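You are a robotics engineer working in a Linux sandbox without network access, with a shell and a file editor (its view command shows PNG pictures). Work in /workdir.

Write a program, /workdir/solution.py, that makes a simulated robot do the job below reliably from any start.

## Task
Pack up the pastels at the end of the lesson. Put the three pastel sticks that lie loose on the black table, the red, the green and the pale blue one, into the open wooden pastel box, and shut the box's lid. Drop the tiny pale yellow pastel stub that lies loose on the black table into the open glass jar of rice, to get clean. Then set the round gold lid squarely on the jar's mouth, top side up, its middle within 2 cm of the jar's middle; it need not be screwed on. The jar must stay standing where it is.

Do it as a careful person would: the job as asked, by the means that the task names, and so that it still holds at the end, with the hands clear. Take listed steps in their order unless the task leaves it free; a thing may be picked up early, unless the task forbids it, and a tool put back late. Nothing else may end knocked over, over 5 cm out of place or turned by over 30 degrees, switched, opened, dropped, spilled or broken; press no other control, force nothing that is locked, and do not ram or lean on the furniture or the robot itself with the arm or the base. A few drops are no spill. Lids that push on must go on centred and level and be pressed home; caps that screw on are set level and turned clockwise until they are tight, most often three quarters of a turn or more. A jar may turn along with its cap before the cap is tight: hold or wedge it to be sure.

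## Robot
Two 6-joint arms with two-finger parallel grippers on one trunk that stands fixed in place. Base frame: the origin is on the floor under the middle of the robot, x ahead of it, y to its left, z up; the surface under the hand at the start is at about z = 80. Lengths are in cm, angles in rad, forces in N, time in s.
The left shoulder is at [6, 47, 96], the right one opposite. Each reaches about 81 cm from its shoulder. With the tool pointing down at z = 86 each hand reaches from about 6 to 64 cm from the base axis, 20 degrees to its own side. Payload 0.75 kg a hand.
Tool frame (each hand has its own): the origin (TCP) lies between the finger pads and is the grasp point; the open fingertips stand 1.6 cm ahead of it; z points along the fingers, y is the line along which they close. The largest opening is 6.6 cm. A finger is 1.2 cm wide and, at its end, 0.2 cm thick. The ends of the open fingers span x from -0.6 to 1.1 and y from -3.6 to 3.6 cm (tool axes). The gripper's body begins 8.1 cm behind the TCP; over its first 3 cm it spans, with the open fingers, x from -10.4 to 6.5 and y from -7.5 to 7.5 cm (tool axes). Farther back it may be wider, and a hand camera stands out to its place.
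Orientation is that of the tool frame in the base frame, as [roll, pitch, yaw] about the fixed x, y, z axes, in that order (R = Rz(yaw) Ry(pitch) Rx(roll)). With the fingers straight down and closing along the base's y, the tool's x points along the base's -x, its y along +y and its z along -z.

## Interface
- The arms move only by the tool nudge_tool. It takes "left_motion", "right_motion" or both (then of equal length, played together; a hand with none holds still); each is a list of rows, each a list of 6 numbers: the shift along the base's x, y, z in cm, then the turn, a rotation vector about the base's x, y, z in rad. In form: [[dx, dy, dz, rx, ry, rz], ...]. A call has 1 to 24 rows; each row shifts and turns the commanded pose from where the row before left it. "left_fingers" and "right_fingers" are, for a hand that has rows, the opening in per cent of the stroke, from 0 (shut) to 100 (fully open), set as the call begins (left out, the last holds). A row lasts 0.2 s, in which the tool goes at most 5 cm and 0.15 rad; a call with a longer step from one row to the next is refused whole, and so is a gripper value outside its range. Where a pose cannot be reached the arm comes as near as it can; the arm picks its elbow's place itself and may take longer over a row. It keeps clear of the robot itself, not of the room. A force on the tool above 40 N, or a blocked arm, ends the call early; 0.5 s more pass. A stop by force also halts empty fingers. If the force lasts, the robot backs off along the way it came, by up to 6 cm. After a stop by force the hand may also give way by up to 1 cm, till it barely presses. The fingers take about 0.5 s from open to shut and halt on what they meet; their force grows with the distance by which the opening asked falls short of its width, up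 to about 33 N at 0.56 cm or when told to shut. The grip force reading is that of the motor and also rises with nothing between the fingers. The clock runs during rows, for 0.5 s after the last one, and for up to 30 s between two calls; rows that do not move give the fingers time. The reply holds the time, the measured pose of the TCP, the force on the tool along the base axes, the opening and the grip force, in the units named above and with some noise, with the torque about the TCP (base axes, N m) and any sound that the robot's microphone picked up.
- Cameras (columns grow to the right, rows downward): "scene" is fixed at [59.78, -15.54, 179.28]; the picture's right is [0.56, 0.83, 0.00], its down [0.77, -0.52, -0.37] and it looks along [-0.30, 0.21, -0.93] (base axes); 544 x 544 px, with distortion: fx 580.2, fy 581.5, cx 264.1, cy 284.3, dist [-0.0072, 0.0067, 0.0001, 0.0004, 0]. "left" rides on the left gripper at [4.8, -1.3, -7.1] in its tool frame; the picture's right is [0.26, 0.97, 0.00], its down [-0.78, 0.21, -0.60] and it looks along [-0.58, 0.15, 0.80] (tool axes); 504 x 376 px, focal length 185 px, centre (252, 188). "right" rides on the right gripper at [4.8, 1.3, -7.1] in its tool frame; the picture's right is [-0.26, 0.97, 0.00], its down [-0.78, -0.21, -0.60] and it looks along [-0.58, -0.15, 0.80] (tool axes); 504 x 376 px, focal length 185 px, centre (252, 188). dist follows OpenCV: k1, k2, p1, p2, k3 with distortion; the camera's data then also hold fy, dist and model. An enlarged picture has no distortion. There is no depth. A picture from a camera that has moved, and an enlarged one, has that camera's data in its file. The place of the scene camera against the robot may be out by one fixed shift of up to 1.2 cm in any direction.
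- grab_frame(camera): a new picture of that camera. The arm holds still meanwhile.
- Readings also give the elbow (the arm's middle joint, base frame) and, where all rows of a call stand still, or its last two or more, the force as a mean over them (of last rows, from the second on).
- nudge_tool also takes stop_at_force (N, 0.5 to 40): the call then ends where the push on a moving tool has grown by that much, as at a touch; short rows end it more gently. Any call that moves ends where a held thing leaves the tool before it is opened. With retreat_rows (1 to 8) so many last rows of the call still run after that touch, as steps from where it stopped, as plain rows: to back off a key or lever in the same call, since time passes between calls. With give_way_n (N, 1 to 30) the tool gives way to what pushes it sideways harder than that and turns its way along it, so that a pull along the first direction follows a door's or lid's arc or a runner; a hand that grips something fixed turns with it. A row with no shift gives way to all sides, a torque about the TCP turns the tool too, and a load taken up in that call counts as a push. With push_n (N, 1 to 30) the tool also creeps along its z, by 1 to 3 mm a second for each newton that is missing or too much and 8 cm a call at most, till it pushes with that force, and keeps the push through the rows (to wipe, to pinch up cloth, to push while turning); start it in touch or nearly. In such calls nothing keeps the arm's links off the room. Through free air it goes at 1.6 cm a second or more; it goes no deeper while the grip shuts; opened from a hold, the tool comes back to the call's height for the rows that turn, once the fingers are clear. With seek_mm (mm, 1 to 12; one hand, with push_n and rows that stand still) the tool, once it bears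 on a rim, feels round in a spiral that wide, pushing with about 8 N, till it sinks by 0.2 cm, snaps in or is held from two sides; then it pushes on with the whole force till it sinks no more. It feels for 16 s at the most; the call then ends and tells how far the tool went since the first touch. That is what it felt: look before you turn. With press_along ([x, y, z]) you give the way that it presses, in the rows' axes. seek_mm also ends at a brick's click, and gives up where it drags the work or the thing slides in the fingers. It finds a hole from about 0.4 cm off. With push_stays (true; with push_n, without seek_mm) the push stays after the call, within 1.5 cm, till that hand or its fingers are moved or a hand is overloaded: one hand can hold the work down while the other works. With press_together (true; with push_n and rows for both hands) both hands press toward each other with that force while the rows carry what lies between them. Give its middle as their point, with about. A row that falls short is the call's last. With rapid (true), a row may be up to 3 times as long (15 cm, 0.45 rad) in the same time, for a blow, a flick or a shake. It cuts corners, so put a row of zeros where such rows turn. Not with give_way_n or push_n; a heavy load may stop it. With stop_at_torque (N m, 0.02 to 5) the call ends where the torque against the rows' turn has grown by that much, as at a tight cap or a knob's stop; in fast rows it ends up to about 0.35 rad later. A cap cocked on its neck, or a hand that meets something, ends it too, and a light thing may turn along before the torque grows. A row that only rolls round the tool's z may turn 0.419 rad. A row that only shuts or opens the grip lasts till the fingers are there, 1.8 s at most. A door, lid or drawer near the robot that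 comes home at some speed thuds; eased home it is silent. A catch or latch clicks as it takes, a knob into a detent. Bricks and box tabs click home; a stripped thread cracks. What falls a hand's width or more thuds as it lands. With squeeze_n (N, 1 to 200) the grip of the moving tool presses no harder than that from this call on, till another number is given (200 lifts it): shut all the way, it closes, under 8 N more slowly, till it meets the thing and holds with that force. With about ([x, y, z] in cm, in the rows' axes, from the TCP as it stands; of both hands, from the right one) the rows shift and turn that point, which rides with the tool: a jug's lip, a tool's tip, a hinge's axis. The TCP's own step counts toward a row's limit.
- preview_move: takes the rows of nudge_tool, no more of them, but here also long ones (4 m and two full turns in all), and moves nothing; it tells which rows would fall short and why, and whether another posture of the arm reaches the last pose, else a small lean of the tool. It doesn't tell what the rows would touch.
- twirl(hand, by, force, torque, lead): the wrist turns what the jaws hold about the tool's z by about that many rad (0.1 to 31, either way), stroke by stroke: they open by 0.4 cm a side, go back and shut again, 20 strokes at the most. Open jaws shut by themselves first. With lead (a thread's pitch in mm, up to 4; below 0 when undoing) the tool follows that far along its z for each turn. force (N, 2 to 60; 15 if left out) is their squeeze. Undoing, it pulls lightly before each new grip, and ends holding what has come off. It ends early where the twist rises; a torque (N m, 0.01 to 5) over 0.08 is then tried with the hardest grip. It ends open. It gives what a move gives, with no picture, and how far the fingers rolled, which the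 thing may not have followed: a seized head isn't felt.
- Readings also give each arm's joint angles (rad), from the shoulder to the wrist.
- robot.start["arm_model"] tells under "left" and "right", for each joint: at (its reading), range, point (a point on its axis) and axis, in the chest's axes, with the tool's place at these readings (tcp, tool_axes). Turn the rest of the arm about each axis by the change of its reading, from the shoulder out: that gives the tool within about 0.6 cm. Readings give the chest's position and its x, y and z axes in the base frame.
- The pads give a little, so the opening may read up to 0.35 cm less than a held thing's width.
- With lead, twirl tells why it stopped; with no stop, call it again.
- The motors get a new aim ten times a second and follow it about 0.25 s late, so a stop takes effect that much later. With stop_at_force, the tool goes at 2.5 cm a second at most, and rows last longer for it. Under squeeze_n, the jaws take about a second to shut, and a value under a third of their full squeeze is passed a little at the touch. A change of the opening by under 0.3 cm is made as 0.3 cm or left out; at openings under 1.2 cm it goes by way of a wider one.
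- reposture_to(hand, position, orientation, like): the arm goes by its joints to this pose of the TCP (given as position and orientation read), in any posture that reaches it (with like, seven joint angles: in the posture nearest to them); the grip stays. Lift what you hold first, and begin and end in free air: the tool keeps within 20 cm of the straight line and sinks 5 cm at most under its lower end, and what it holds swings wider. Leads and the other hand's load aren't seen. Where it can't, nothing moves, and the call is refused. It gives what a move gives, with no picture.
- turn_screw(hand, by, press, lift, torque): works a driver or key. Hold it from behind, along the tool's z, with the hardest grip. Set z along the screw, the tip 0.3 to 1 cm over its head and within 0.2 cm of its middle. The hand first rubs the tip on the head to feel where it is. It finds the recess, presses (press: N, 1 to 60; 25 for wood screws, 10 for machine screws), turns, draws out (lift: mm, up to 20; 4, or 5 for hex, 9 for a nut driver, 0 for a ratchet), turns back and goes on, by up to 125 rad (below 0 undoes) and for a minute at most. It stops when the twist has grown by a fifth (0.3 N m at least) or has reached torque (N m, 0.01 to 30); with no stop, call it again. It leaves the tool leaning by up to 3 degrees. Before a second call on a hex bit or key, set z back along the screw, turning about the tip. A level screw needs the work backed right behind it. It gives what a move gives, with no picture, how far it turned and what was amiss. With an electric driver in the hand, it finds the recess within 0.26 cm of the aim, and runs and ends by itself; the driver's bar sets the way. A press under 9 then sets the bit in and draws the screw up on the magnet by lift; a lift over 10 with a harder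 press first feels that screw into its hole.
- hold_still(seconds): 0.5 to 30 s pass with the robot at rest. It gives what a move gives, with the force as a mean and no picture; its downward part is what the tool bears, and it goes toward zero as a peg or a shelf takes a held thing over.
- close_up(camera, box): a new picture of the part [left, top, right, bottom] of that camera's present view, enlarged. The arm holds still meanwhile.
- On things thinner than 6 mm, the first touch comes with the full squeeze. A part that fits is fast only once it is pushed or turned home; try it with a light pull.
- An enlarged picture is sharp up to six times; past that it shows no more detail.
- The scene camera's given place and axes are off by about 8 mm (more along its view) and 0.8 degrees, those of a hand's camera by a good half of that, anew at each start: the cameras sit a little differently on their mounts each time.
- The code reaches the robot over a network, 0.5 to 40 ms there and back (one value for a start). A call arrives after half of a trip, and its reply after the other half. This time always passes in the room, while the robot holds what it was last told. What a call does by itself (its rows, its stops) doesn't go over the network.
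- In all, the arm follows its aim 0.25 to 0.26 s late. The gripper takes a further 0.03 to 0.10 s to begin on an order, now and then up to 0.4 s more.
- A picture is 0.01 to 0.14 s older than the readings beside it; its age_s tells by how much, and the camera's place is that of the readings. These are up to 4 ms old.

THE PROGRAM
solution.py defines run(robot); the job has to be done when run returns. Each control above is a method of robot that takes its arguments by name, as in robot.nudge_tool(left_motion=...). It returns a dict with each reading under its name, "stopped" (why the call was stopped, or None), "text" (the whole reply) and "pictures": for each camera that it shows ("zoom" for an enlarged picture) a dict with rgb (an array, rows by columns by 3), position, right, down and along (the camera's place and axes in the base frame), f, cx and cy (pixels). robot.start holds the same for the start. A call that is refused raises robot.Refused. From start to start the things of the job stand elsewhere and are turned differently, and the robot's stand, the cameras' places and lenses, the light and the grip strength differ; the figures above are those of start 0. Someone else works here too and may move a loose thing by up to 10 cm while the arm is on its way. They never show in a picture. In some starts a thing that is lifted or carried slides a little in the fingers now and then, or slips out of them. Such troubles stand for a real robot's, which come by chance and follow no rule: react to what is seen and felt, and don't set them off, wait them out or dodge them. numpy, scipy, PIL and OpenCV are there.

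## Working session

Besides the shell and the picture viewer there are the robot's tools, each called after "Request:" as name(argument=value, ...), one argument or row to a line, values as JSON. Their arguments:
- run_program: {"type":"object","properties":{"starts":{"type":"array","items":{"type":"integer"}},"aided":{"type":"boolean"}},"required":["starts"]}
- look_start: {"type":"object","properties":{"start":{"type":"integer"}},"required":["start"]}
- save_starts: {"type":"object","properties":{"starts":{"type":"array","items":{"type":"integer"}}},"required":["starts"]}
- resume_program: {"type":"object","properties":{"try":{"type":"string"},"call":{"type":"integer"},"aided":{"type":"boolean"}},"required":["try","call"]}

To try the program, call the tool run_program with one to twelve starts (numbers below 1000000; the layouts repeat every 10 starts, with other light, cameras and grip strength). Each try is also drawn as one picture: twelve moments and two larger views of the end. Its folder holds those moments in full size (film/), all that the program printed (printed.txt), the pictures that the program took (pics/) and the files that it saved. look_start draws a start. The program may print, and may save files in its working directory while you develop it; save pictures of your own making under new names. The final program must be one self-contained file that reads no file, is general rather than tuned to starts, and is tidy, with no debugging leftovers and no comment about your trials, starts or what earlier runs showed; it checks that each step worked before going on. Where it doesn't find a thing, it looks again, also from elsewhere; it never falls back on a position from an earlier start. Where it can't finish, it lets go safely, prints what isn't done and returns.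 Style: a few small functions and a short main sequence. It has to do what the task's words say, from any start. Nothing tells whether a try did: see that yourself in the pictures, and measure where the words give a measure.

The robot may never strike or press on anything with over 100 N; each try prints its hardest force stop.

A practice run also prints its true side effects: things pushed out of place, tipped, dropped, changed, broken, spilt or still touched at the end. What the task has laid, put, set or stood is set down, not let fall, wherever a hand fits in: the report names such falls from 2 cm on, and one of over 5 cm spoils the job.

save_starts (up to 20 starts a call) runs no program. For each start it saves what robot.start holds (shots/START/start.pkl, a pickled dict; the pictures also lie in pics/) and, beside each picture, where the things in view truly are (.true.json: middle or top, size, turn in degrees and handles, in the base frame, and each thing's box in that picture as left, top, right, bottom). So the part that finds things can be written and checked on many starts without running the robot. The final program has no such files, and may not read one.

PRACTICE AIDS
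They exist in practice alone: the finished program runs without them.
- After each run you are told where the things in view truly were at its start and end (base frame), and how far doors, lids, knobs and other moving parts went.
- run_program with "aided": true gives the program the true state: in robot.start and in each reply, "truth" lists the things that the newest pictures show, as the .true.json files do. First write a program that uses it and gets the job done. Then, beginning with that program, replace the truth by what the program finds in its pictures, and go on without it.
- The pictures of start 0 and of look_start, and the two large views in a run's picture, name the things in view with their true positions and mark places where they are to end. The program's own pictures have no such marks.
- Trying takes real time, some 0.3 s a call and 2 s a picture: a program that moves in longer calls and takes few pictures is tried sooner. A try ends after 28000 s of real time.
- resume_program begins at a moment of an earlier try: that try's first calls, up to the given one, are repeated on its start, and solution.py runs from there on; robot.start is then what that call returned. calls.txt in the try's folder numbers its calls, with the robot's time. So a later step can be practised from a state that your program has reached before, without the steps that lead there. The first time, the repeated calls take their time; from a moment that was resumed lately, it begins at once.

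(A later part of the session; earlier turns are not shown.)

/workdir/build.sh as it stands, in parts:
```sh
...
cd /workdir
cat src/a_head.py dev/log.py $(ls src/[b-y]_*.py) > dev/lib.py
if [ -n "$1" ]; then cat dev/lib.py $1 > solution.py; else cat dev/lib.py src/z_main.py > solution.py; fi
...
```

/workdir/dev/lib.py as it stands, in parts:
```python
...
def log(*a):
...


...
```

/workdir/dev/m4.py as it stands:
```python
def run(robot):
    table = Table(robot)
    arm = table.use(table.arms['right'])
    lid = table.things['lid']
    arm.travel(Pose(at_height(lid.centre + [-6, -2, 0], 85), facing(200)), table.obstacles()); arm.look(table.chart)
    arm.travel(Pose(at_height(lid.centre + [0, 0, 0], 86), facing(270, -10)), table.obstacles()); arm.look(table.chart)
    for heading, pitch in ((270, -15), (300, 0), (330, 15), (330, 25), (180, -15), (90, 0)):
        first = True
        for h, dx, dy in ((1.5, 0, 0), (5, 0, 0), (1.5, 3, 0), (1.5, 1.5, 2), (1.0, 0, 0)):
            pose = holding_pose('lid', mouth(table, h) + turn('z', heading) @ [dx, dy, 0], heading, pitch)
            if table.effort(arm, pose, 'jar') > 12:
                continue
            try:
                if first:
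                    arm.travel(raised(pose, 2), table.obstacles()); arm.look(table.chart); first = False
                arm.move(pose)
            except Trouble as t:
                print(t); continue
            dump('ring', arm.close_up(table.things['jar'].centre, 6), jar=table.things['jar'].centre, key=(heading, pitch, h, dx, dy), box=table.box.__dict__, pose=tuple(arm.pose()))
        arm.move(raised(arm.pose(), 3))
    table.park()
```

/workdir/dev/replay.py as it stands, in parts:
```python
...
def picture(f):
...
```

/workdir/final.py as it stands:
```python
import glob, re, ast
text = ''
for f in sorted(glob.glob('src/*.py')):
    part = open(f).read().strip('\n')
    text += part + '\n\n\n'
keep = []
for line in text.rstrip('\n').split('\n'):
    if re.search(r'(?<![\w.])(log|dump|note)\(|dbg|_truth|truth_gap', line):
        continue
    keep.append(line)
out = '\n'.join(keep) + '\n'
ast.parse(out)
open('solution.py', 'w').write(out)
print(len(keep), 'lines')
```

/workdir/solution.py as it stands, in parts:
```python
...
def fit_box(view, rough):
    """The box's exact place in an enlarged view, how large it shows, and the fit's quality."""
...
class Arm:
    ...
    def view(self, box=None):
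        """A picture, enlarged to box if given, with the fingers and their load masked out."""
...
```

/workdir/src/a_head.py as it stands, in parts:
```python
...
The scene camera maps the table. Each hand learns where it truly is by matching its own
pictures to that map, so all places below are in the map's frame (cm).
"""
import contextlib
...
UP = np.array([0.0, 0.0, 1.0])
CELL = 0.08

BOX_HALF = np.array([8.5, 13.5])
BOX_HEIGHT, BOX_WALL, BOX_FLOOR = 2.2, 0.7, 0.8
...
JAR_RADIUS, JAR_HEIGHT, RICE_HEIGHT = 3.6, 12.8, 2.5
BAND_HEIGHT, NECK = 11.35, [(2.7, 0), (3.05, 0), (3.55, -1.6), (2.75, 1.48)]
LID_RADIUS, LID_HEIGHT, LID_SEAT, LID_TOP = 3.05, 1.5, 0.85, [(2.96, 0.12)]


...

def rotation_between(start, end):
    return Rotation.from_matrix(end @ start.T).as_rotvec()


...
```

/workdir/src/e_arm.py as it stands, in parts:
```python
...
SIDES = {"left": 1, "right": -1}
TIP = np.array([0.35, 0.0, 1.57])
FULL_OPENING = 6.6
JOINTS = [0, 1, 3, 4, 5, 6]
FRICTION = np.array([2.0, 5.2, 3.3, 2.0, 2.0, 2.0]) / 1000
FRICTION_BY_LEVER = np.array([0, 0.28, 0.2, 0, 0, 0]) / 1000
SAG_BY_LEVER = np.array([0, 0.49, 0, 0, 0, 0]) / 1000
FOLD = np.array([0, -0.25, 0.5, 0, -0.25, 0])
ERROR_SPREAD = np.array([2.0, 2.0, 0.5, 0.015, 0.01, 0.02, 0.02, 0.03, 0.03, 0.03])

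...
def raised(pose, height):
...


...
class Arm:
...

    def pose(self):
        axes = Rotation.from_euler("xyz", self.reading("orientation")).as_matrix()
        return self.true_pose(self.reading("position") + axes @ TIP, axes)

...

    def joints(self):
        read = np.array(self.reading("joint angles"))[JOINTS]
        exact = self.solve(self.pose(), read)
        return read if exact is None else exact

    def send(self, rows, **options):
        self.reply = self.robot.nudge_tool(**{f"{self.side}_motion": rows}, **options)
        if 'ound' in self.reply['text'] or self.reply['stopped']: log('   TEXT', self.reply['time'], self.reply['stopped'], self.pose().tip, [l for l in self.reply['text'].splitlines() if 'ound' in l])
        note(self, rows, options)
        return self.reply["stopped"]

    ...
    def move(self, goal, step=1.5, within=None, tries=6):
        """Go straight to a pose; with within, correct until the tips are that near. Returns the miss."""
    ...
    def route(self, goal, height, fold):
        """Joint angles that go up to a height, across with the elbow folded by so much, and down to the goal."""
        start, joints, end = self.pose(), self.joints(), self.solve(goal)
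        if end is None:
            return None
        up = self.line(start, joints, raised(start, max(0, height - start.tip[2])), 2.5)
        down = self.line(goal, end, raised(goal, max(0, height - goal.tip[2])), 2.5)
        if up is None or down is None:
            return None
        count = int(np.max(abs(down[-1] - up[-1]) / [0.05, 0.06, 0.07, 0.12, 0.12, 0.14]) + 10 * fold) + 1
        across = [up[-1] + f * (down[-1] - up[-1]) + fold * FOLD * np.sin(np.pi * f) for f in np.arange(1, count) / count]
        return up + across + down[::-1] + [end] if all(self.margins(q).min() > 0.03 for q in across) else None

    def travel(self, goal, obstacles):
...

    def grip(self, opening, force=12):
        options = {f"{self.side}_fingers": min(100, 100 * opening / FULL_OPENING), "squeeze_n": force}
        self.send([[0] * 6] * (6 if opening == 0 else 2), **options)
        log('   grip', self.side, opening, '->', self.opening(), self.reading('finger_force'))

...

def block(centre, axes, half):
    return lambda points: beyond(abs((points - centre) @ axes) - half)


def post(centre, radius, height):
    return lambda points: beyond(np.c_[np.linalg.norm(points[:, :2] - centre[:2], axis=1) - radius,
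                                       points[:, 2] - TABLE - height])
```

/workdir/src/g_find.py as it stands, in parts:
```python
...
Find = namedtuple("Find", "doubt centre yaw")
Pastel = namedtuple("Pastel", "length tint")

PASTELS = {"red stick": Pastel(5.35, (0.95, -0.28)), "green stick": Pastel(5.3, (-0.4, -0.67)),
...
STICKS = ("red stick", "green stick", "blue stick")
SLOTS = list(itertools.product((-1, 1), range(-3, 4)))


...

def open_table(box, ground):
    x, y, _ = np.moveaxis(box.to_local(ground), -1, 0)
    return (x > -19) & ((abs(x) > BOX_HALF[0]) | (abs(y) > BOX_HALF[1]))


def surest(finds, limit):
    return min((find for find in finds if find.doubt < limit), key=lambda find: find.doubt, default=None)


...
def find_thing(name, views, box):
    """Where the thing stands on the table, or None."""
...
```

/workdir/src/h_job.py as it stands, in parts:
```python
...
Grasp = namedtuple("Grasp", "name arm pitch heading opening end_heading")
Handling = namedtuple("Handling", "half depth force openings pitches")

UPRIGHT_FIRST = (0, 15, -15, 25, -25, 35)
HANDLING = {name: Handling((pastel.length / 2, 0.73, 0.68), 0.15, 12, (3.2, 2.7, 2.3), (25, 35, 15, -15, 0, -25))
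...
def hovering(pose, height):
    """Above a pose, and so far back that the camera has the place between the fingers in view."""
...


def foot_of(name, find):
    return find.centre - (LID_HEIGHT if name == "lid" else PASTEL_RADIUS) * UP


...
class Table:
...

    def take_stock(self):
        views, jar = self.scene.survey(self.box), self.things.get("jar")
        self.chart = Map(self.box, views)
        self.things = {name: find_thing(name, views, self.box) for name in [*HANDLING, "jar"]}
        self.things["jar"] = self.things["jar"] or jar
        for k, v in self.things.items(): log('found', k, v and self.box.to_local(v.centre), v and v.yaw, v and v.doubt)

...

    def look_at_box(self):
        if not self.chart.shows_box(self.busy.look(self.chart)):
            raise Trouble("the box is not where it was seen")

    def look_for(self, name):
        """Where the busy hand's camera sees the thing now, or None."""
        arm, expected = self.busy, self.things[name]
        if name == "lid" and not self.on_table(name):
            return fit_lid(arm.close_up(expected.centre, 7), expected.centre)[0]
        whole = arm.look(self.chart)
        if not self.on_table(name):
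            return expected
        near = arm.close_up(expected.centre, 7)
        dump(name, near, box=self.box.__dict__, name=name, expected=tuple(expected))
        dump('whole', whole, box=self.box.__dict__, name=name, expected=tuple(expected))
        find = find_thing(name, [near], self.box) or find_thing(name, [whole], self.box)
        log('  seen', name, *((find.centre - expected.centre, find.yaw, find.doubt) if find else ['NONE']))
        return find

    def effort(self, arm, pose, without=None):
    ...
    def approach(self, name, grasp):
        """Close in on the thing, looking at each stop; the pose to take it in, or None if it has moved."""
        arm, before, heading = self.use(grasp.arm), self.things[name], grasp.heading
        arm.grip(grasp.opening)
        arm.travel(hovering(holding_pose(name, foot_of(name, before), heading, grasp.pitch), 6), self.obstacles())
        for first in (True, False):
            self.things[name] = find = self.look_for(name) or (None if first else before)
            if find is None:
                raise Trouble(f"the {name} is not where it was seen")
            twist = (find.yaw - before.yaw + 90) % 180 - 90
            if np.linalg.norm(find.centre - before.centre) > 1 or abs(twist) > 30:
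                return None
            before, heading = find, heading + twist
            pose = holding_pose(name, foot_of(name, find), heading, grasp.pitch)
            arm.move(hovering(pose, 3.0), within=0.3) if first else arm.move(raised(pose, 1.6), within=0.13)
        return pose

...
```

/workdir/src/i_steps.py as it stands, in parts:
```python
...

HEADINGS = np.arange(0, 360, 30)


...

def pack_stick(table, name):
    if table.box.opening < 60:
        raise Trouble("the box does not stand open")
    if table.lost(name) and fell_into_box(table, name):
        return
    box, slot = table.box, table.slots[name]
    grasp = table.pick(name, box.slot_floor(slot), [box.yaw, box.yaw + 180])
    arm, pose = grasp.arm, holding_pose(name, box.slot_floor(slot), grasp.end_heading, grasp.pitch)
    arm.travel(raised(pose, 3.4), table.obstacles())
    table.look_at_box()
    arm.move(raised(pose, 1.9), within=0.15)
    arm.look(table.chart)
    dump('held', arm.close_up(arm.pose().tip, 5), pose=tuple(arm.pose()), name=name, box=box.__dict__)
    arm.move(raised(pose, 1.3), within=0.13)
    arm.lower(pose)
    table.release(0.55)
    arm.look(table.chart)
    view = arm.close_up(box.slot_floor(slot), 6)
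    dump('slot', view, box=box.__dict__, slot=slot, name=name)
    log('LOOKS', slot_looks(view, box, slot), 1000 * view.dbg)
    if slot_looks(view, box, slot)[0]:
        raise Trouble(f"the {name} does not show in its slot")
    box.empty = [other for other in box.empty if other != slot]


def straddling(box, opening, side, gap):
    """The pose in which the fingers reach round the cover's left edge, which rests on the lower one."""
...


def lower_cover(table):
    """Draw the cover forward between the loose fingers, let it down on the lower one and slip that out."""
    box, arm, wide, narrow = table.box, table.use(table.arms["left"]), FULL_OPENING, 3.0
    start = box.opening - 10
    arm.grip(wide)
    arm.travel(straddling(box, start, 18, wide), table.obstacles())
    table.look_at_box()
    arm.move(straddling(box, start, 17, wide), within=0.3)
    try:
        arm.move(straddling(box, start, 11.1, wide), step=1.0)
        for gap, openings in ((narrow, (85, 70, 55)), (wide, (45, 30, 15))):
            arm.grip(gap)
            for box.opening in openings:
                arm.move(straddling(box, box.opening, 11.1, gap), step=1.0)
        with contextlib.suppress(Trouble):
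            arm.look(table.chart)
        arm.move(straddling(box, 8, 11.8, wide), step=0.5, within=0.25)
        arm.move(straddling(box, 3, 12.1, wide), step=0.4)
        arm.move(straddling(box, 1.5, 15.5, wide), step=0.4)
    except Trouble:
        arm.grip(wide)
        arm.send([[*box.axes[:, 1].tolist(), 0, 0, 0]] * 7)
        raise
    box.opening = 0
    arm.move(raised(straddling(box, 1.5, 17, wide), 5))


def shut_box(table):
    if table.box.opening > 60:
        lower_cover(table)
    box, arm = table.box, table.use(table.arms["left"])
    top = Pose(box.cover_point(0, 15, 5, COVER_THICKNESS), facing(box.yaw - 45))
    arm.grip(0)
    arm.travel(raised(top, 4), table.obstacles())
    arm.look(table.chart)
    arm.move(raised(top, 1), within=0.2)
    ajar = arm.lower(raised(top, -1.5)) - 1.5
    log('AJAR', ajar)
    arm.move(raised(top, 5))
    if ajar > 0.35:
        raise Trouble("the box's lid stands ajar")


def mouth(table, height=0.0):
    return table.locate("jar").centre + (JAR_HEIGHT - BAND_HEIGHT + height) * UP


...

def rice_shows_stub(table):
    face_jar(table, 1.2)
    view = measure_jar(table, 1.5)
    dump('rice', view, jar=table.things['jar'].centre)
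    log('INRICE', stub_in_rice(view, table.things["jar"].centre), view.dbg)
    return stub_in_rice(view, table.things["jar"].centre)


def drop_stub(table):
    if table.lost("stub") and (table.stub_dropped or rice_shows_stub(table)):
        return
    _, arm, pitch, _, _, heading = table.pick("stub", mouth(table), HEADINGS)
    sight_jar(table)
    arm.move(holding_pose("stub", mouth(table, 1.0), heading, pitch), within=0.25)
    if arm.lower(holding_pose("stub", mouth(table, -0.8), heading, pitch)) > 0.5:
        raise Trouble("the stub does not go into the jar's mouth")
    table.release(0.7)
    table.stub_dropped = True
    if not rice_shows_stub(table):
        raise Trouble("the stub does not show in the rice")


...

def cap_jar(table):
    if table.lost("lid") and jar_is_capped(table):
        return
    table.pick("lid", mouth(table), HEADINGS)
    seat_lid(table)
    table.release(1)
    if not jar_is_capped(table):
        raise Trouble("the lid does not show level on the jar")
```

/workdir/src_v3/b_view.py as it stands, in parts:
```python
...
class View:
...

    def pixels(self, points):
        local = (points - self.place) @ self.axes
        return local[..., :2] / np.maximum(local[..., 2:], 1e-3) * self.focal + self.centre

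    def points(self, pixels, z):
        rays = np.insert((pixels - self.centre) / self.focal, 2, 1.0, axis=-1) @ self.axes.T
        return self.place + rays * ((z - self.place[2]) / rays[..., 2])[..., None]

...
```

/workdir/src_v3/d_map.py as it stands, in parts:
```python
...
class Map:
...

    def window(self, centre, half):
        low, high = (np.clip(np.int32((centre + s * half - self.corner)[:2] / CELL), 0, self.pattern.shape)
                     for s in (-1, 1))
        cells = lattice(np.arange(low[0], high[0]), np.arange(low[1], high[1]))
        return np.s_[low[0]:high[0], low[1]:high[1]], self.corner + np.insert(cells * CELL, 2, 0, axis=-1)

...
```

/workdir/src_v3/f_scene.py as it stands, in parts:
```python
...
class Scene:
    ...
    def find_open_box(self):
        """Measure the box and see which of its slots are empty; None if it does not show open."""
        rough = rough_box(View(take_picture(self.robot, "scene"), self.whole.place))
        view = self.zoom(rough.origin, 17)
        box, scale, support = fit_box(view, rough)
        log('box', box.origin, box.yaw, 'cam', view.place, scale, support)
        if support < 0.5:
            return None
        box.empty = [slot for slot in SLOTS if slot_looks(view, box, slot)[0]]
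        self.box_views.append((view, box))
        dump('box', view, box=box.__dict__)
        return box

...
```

```bash
cd /workdir; cp -r src src_v4; python3 - <<'EOF'
def edit(p, pairs):
    s=open(p).read()
    for old,new in pairs:
        assert s.count(old)==1, (p, old, s.count(old))
        s=s.replace(old,new)
    open(p,'w').write(s)
def doc(sig, text):
    ind = ' ' * (len(sig) - len(sig.lstrip()) + 4)
    return (sig + '\n', sig + '\n' + ind + '"""' + text + '"""\n')

edit('src/a_head.py', [
('''pictures to that map, so all places below are in the map's frame (cm).
''','''pictures to that map, so all places below are in the map's frame. Lengths are in cm,
headings and leans in degrees. "Cover" is the box's lid, "lid" the jar's.
'''),
('''CELL = 0.08

BOX_HALF''','''CELL = 0.08  # the map's grid

# Sizes of the things
BOX_HALF'''),
('''BAND_HEIGHT, NECK = 11.35, [(2.7, 0), (3.05, 0), (3.55, -1.6), (2.75, 1.48)]
LID_RADIUS, LID_HEIGHT, LID_SEAT, LID_TOP = 3.05, 1.5, 0.85, [(2.96, 0.12)]
''','''BAND_HEIGHT = 11.35  # of the band round the jar's neck
LID_RADIUS, LID_HEIGHT = 3.05, 1.5
LID_SEAT = 0.85  # how far the lid sinks over the neck

# Circles that show as edges, as (radius, height above the band or above the lid's top)
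NECK = [(2.7, 0), (3.05, 0), (3.55, -1.6), (2.75, 1.48)]
LID_TOP = [(2.96, 0.12)]
'''),
doc('def rotation_between(start, end):', 'The rotation vector that takes one set of axes to another.'),
])
edit('src/b_view.py', [
doc('    def pixels(self, points):', 'Where these points show in the picture.'),
doc('    def points(self, pixels, z):', 'The points at height z that these pixels show.'),
])
edit('src/d_map.py', [
doc('    def window(self, centre, half):', 'The slice of the map within half of centre, and its grid of points.'),
])
edit('src/e_arm.py', [
('''TIP = np.array([0.35, 0.0, 1.57])
''','''TIP = np.array([0.35, 0.0, 1.57])  # the point between the fingertips, in tool axes
'''),
('''JOINTS = [0, 1, 3, 4, 5, 6]
FRICTION =''','''JOINTS = [0, 1, 3, 4, 5, 6]  # the readings that belong to moving joints

# How far each joint rests from its aim: in rad, and in rad for each cm of the hand's lever about it
FRICTION ='''),
('''FOLD = np.array([0, -0.25, 0.5, 0, -0.25, 0])
ERROR_SPREAD =''','''
FOLD = np.array([0, -0.25, 0.5, 0, -0.25, 0])  # a change of the joints that draws the hand in

# Likely size of the map's shift (3) and turn (1) and of the joints' offsets (6)
ERROR_SPREAD ='''),
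doc('    def pose(self):', 'The read pose, put right by the error that the looks have shown.'),
doc('    def joints(self):', 'The joint angles that give exactly the present pose.'),
doc('    def send(self, rows, **options):', 'Play these rows; returns why they were stopped, or None.'),
doc('    def grip(self, opening, force=12):', 'Open the fingers to this width, or with 0 shut them with this force.'),
doc('def block(centre, axes, half):', 'The distance function of a block.'),
doc('def post(centre, radius, height):', 'The distance function of a cylinder that stands on the table.'),
])
edit('src/g_find.py', [
('''Pastel = namedtuple("Pastel", "length tint")
''','''Pastel = namedtuple("Pastel", "length tint")  # tint as tint_of gives it
'''),
('''SLOTS = list(itertools.product((-1, 1), range(-3, 4)))
''','''SLOTS = list(itertools.product((-1, 1), range(-3, 4)))  # (row, column)
'''),
doc('def open_table(box, ground):', 'Which of these points lie on the table and outside the box.'),
doc('def surest(finds, limit):', 'The find with the least doubt, if that is under the limit.'),
])
edit('src/h_job.py', [
('''Handling = namedtuple("Handling", "half depth force openings pitches")

UPRIGHT''','''
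# A thing's half size, the tips' height above its foot, the squeeze, and openings and leans, best first
Handling = namedtuple("Handling", "half depth force openings pitches")
UPRIGHT'''),
doc('def foot_of(name, find):', 'The point on which a thing rests.'),
doc('    def take_stock(self):', 'Map the table and find the loose things and the jar on it.'),
doc('    def look_at_box(self):', 'Place the busy hand by a picture, and make sure that the box has stayed where it was.'),
('''        find = find_thing(name, [near], self.box) or find_thing(name, [whole], self.box)
        log('  seen', name, *((find.centre - expected.centre, find.yaw, find.doubt) if find else ['NONE']))
        return find
''','''        return find_thing(name, [near], self.box) or find_thing(name, [whole], self.box)
'''),
('''            arm.move(hovering(pose, 3.0), within=0.3) if first else arm.move(raised(pose, 1.6), within=0.13)
''','''            if first:
                arm.move(hovering(pose, 3.0), within=0.3)
        arm.move(raised(pose, 1.6), within=0.13)
'''),
])
edit('src/i_steps.py', [
doc('def pack_stick(table, name):', 'Lay a stick in its slot and see that it lies there.'),
doc('def shut_box(table):', 'Let the cover down, then feel with the shut fingers that it lies flat.'),
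doc('def mouth(table, height=0.0):', "The point so far above the middle of the jar's mouth."),
doc('def rice_shows_stub(table):', 'Look into the jar for the stub.'),
doc('def drop_stub(table):', "Let the stub go inside the jar's mouth and see that it lies in the rice."),
doc('def cap_jar(table):', 'Set the lid on the jar and see that it lies level there.'),
('''            for box.opening in openings:
                arm.move(straddling(box, box.opening, 11.1, gap), step=1.0)
''','''            for opening in openings:
                box.opening = opening
                arm.move(straddling(box, opening, 11.1, gap), step=1.0)
'''),
('''        across = [up[-1]''' if False else '''HEADINGS = np.arange(0, 360, 30)
''','''HEADINGS = np.arange(0, 360, 30)  # the ways that a hand may face over the jar
'''),
])
edit('src/e_arm.py', [
('''        across = [up[-1] + f * (down[-1] - up[-1]) + fold * FOLD * np.sin(np.pi * f) for f in np.arange(1, count) / count]
''','''        across = [up[-1] + f * (down[-1] - up[-1]) + fold * FOLD * np.sin(np.pi * f)
                  for f in np.arange(1, count) / count]
'''),
])
EOF
python3 final.py; awk 'length>120 {print FILENAME": "FNR}' solution.py; python3 - <<'EOF'
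import ast,re,collections
s=open('/workdir/solution.py').read(); t=ast.parse(s)
names=collections.Counter(re.findall(r'[A-Za-z_]\w*',s))
for n in ast.walk(t):
    if isinstance(n,(ast.FunctionDef,ast.ClassDef)) and names[n.name]<2: print('unused',n.name)
    if isinstance(n,ast.FunctionDef):
        st={x.id for x in ast.walk(n) if isinstance(x,ast.Name) and isinstance(x.ctx,ast.Store)}
        ld={x.id for x in ast.walk(n) if isinstance(x,ast.Name) and isinstance(x.ctx,ast.Load)}
        ar={a.arg for a in n.args.args}
        for v in (st|ar)-ld-{'_','self'}: print('unused var',n.name,v)
for n in t.body:
    if isinstance(n,ast.Assign):
        for x in ast.walk(n):
            if isinstance(x,ast.Name) and isinstance(x.ctx,ast.Store) and names[x.id]<2: print('unused const',x.id)
print(max((n.end_lineno-n.lineno,n.name) for n in ast.walk(t) if isinstance(n,ast.FunctionDef)))
EOF
grep -n "#" solution.py; grep -n "open(\|print(\|truth\|pickle" solution.py
```

```text
1396 lines
unused run
unused var find_open_box scale
(25, 'match_blocks')
20:CELL = 0.08  # the map's grid
22:# Sizes of the things
32:BAND_HEIGHT = 11.35  # of the band round the jar's neck
34:LID_SEAT = 0.85  # how far the lid sinks over the neck
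36:# Circles that show as edges, as (radius, height above the band or above the lid's top)
62:# ---------------------------------------------------------------- pictures
143:# ---------------------------------------------------------------- the box
238:# ---------------------------------------------------------------- the map
361:# ---------------------------------------------------------------- the arms
364:TIP = np.array([0.35, 0.0, 1.57])  # the point between the fingertips, in tool axes
366:JOINTS = [0, 1, 3, 4, 5, 6]  # the readings that belong to moving joints
368:# How far each joint rests from its aim: in rad, and in rad for each cm of the hand's lever about it
373:FOLD = np.array([0, -0.25, 0.5, 0, -0.25, 0])  # a change of the joints that draws the hand in
375:# Likely size of the map's shift (3) and turn (1) and of the joints' offsets (6)
699:# ---------------------------------------------------------------- the scene
732:# ---------------------------------------------------------------- finding things
735:Pastel = namedtuple("Pastel", "length tint")  # tint as tint_of gives it
740:SLOTS = list(itertools.product((-1, 1), range(-3, 4)))  # (row, column)
909:# ---------------------------------------------------------------- taking things
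913:# A thing's half size, the tips' height above its foot, the squeeze, and openings and leans, best first
1155:# ---------------------------------------------------------------- the steps
1157:HEADINGS = np.arange(0, 360, 30)  # the ways that a hand may face over the jar
1367:# ---------------------------------------------------------------- the job
1378:            print(f"Trouble: {trouble}")
1389:        print(f"Nothing is done: {trouble}")
1396:    print("All done." if all(done.values()) else "Not done: " + ", ".join(part for part in done if not done[part]))
```

```bash
cd /workdir; python3 - <<'EOF'
p='src/f_scene.py'
s=open(p).read()
s=s.replace("        box, scale, support = fit_box(view, rough)\n        log('box', box.origin, box.yaw, 'cam', view.place, scale, support)","        box, _, support = fit_box(view, rough)\n        log('box', box.origin, box.yaw, 'cam', view.place, support)")
open(p,'w').write(s)
EOF
python3 final.py; cp solution.py final_v1.py; sed -n 699,732p solution.py; sed -n 1050,1135p solution.py
```

```text
1396 lines
# ---------------------------------------------------------------- the scene

class Scene:
    """The fixed camera, its height put right by the box's known size, and the map that it gives."""

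    def __init__(self, robot):
        self.robot, self.whole = robot, View(take_picture(robot, "scene"))
        rough = rough_box(self.whole)
        _, scale, _ = fit_box(self.zoom(rough.origin, 17), rough)
        place = at_height(self.whole.place, TABLE + (self.whole.place[2] - TABLE) / scale)
        self.whole, self.box_views = self.whole.moved(place, self.whole.axes), []

    def zoom(self, centre, half):
        """An enlarged view of what lies within half of centre."""
        return View(take_picture(self.robot, "scene", zoom_box(self.whole, centre, half)), self.whole.place)

    def find_open_box(self):
        """Measure the box and see which of its slots are empty; None if it does not show open."""
        rough = rough_box(View(take_picture(self.robot, "scene"), self.whole.place))
        view = self.zoom(rough.origin, 17)
        box, _, support = fit_box(view, rough)
        if support < 0.5:
            return None
        box.empty = [slot for slot in SLOTS if slot_looks(view, box, slot)[0]]
        self.box_views.append((view, box))
        return box

    def survey(self, box):
        """Enlarged views of the table around the box."""
        views = [self.zoom(box.to_world([x, y, 0]), 17) for x in (-12, 9) for y in (-36, -12, 12, 36)]
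        return views


# ---------------------------------------------------------------- finding things
        """Place the busy hand by a picture, and make sure that the box has stayed where it was."""
        if not self.chart.shows_box(self.busy.look(self.chart)):
            raise Trouble("the box is not where it was seen")

    def look_for(self, name):
        """Where the busy hand's camera sees the thing now, or None."""
        arm, expected = self.busy, self.things[name]
        if name == "lid" and not self.on_table(name):
            return fit_lid(arm.close_up(expected.centre, 7), expected.centre)[0]
        whole = arm.look(self.chart)
        if not self.on_table(name):
            return expected
        near = arm.close_up(expected.centre, 7)
        return find_thing(name, [near], self.box) or find_thing(name, [whole], self.box)

    def effort(self, arm, pose, without=None):
        """A cost for holding the hand in this pose and above it."""
        poses = [pose, hovering(pose, 5)]
        strain = max(map(arm.strain, poses))
        if strain > 30:
            return np.inf
        return strain + max(crowding(pose, hand_points(3), self.obstacles(without), 1.8) for pose in poses)

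    def plan(self, name, foot, end_headings):
        """The easiest way to take a thing such that the same hand can bring it to the point foot."""
        find, handling, others = self.things[name], HANDLING[name], self.obstacles(name)
        headings = find.yaw + np.arange(0, 360, {"lid": 15, "stub": 90}.get(name, 180))
        best = (np.inf, None)
        for arm, (rank, pitch) in itertools.product(self.arms.values(), enumerate(handling.pitches)):
            end_cost, end_heading = min((self.effort(arm, holding_pose(name, foot, h, pitch), name), h)
                                        for h in end_headings)
            for heading in headings if end_cost + rank < best[0] else []:
                pose = holding_pose(name, foot_of(name, find), heading, pitch)
                endwise = name == "stub" and abs(np.sin(np.radians(heading - find.yaw))) > 0.5
                effort = end_cost + rank + 2 * endwise + self.effort(arm, pose, name)
                for opening in handling.openings if effort < best[0] else []:
                    cost = effort + 2 * (max(handling.openings) - opening)
                    cost += crowding(pose, finger_points(opening + 0.6 * endwise), others, 0.6)
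                    if cost < best[0]:
                        best = (cost, Grasp(name, arm, pitch, heading, opening + 0.6 * endwise, end_heading))
        if best[1] is None:
            raise Trouble(f"no hand can get at the {name}")
        return best[1]

    def approach(self, name, grasp):
        """Close in on the thing, looking at each stop; the pose to take it in, or None if it has moved."""
        arm, before, heading = self.use(grasp.arm), self.things[name], grasp.heading
        arm.grip(grasp.opening)
        arm.travel(hovering(holding_pose(name, foot_of(name, before), heading, grasp.pitch), 6), self.obstacles())
        for first in (True, False):
            self.things[name] = find = self.look_for(name) or (None if first else before)
            if find is None:
                raise Trouble(f"the {name} is not where it was seen")
            twist = (find.yaw - before.yaw + 90) % 180 - 90
            if np.linalg.norm(find.centre - before.centre) > 1 or abs(twist) > 30:
                return None
            before, heading = find, heading + twist
            pose = holding_pose(name, foot_of(name, find), heading, grasp.pitch)
            if first:
                arm.move(hovering(pose, 3.0), within=0.3)
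        arm.move(raised(pose, 1.6), within=0.13)
        return pose

    def pick(self, name, foot, end_headings):
        """Take a thing up, unless it is in hand already; returns the grasp that holds it."""
        if self.grasp:
            self.use(self.grasp.arm)
            return self.grasp
        self.locate(name)
        for _ in range(4):
            grasp = self.plan(name, foot, end_headings)
            pose = self.approach(name, grasp)
            if pose:
                break
        else:
            raise Trouble(f"the {name} does not keep its place")
        arm, outline = grasp.arm, outline_of(name, self.things[name])
        if arm.lower(pose) > (0.45 if self.on_table(name) else 1.0):
            raise Trouble(f"the fingers do not get down beside the {name}")
        arm.grip(0, HANDLING[name].force)
        if not 2 * HANDLING[name].half[1] - 0.5 < arm.opening() < grasp.opening - 0.25:
            arm.grip(grasp.opening)
            raise Trouble(f"the fingers missed the {name}")
        arm.load, self.things[name] = [(outline - arm.pose().tip) @ arm.pose().axes], None
        self.grasp, self.taken_at[name] = grasp, pose
        arm.move(raised(pose, 3.5))
```

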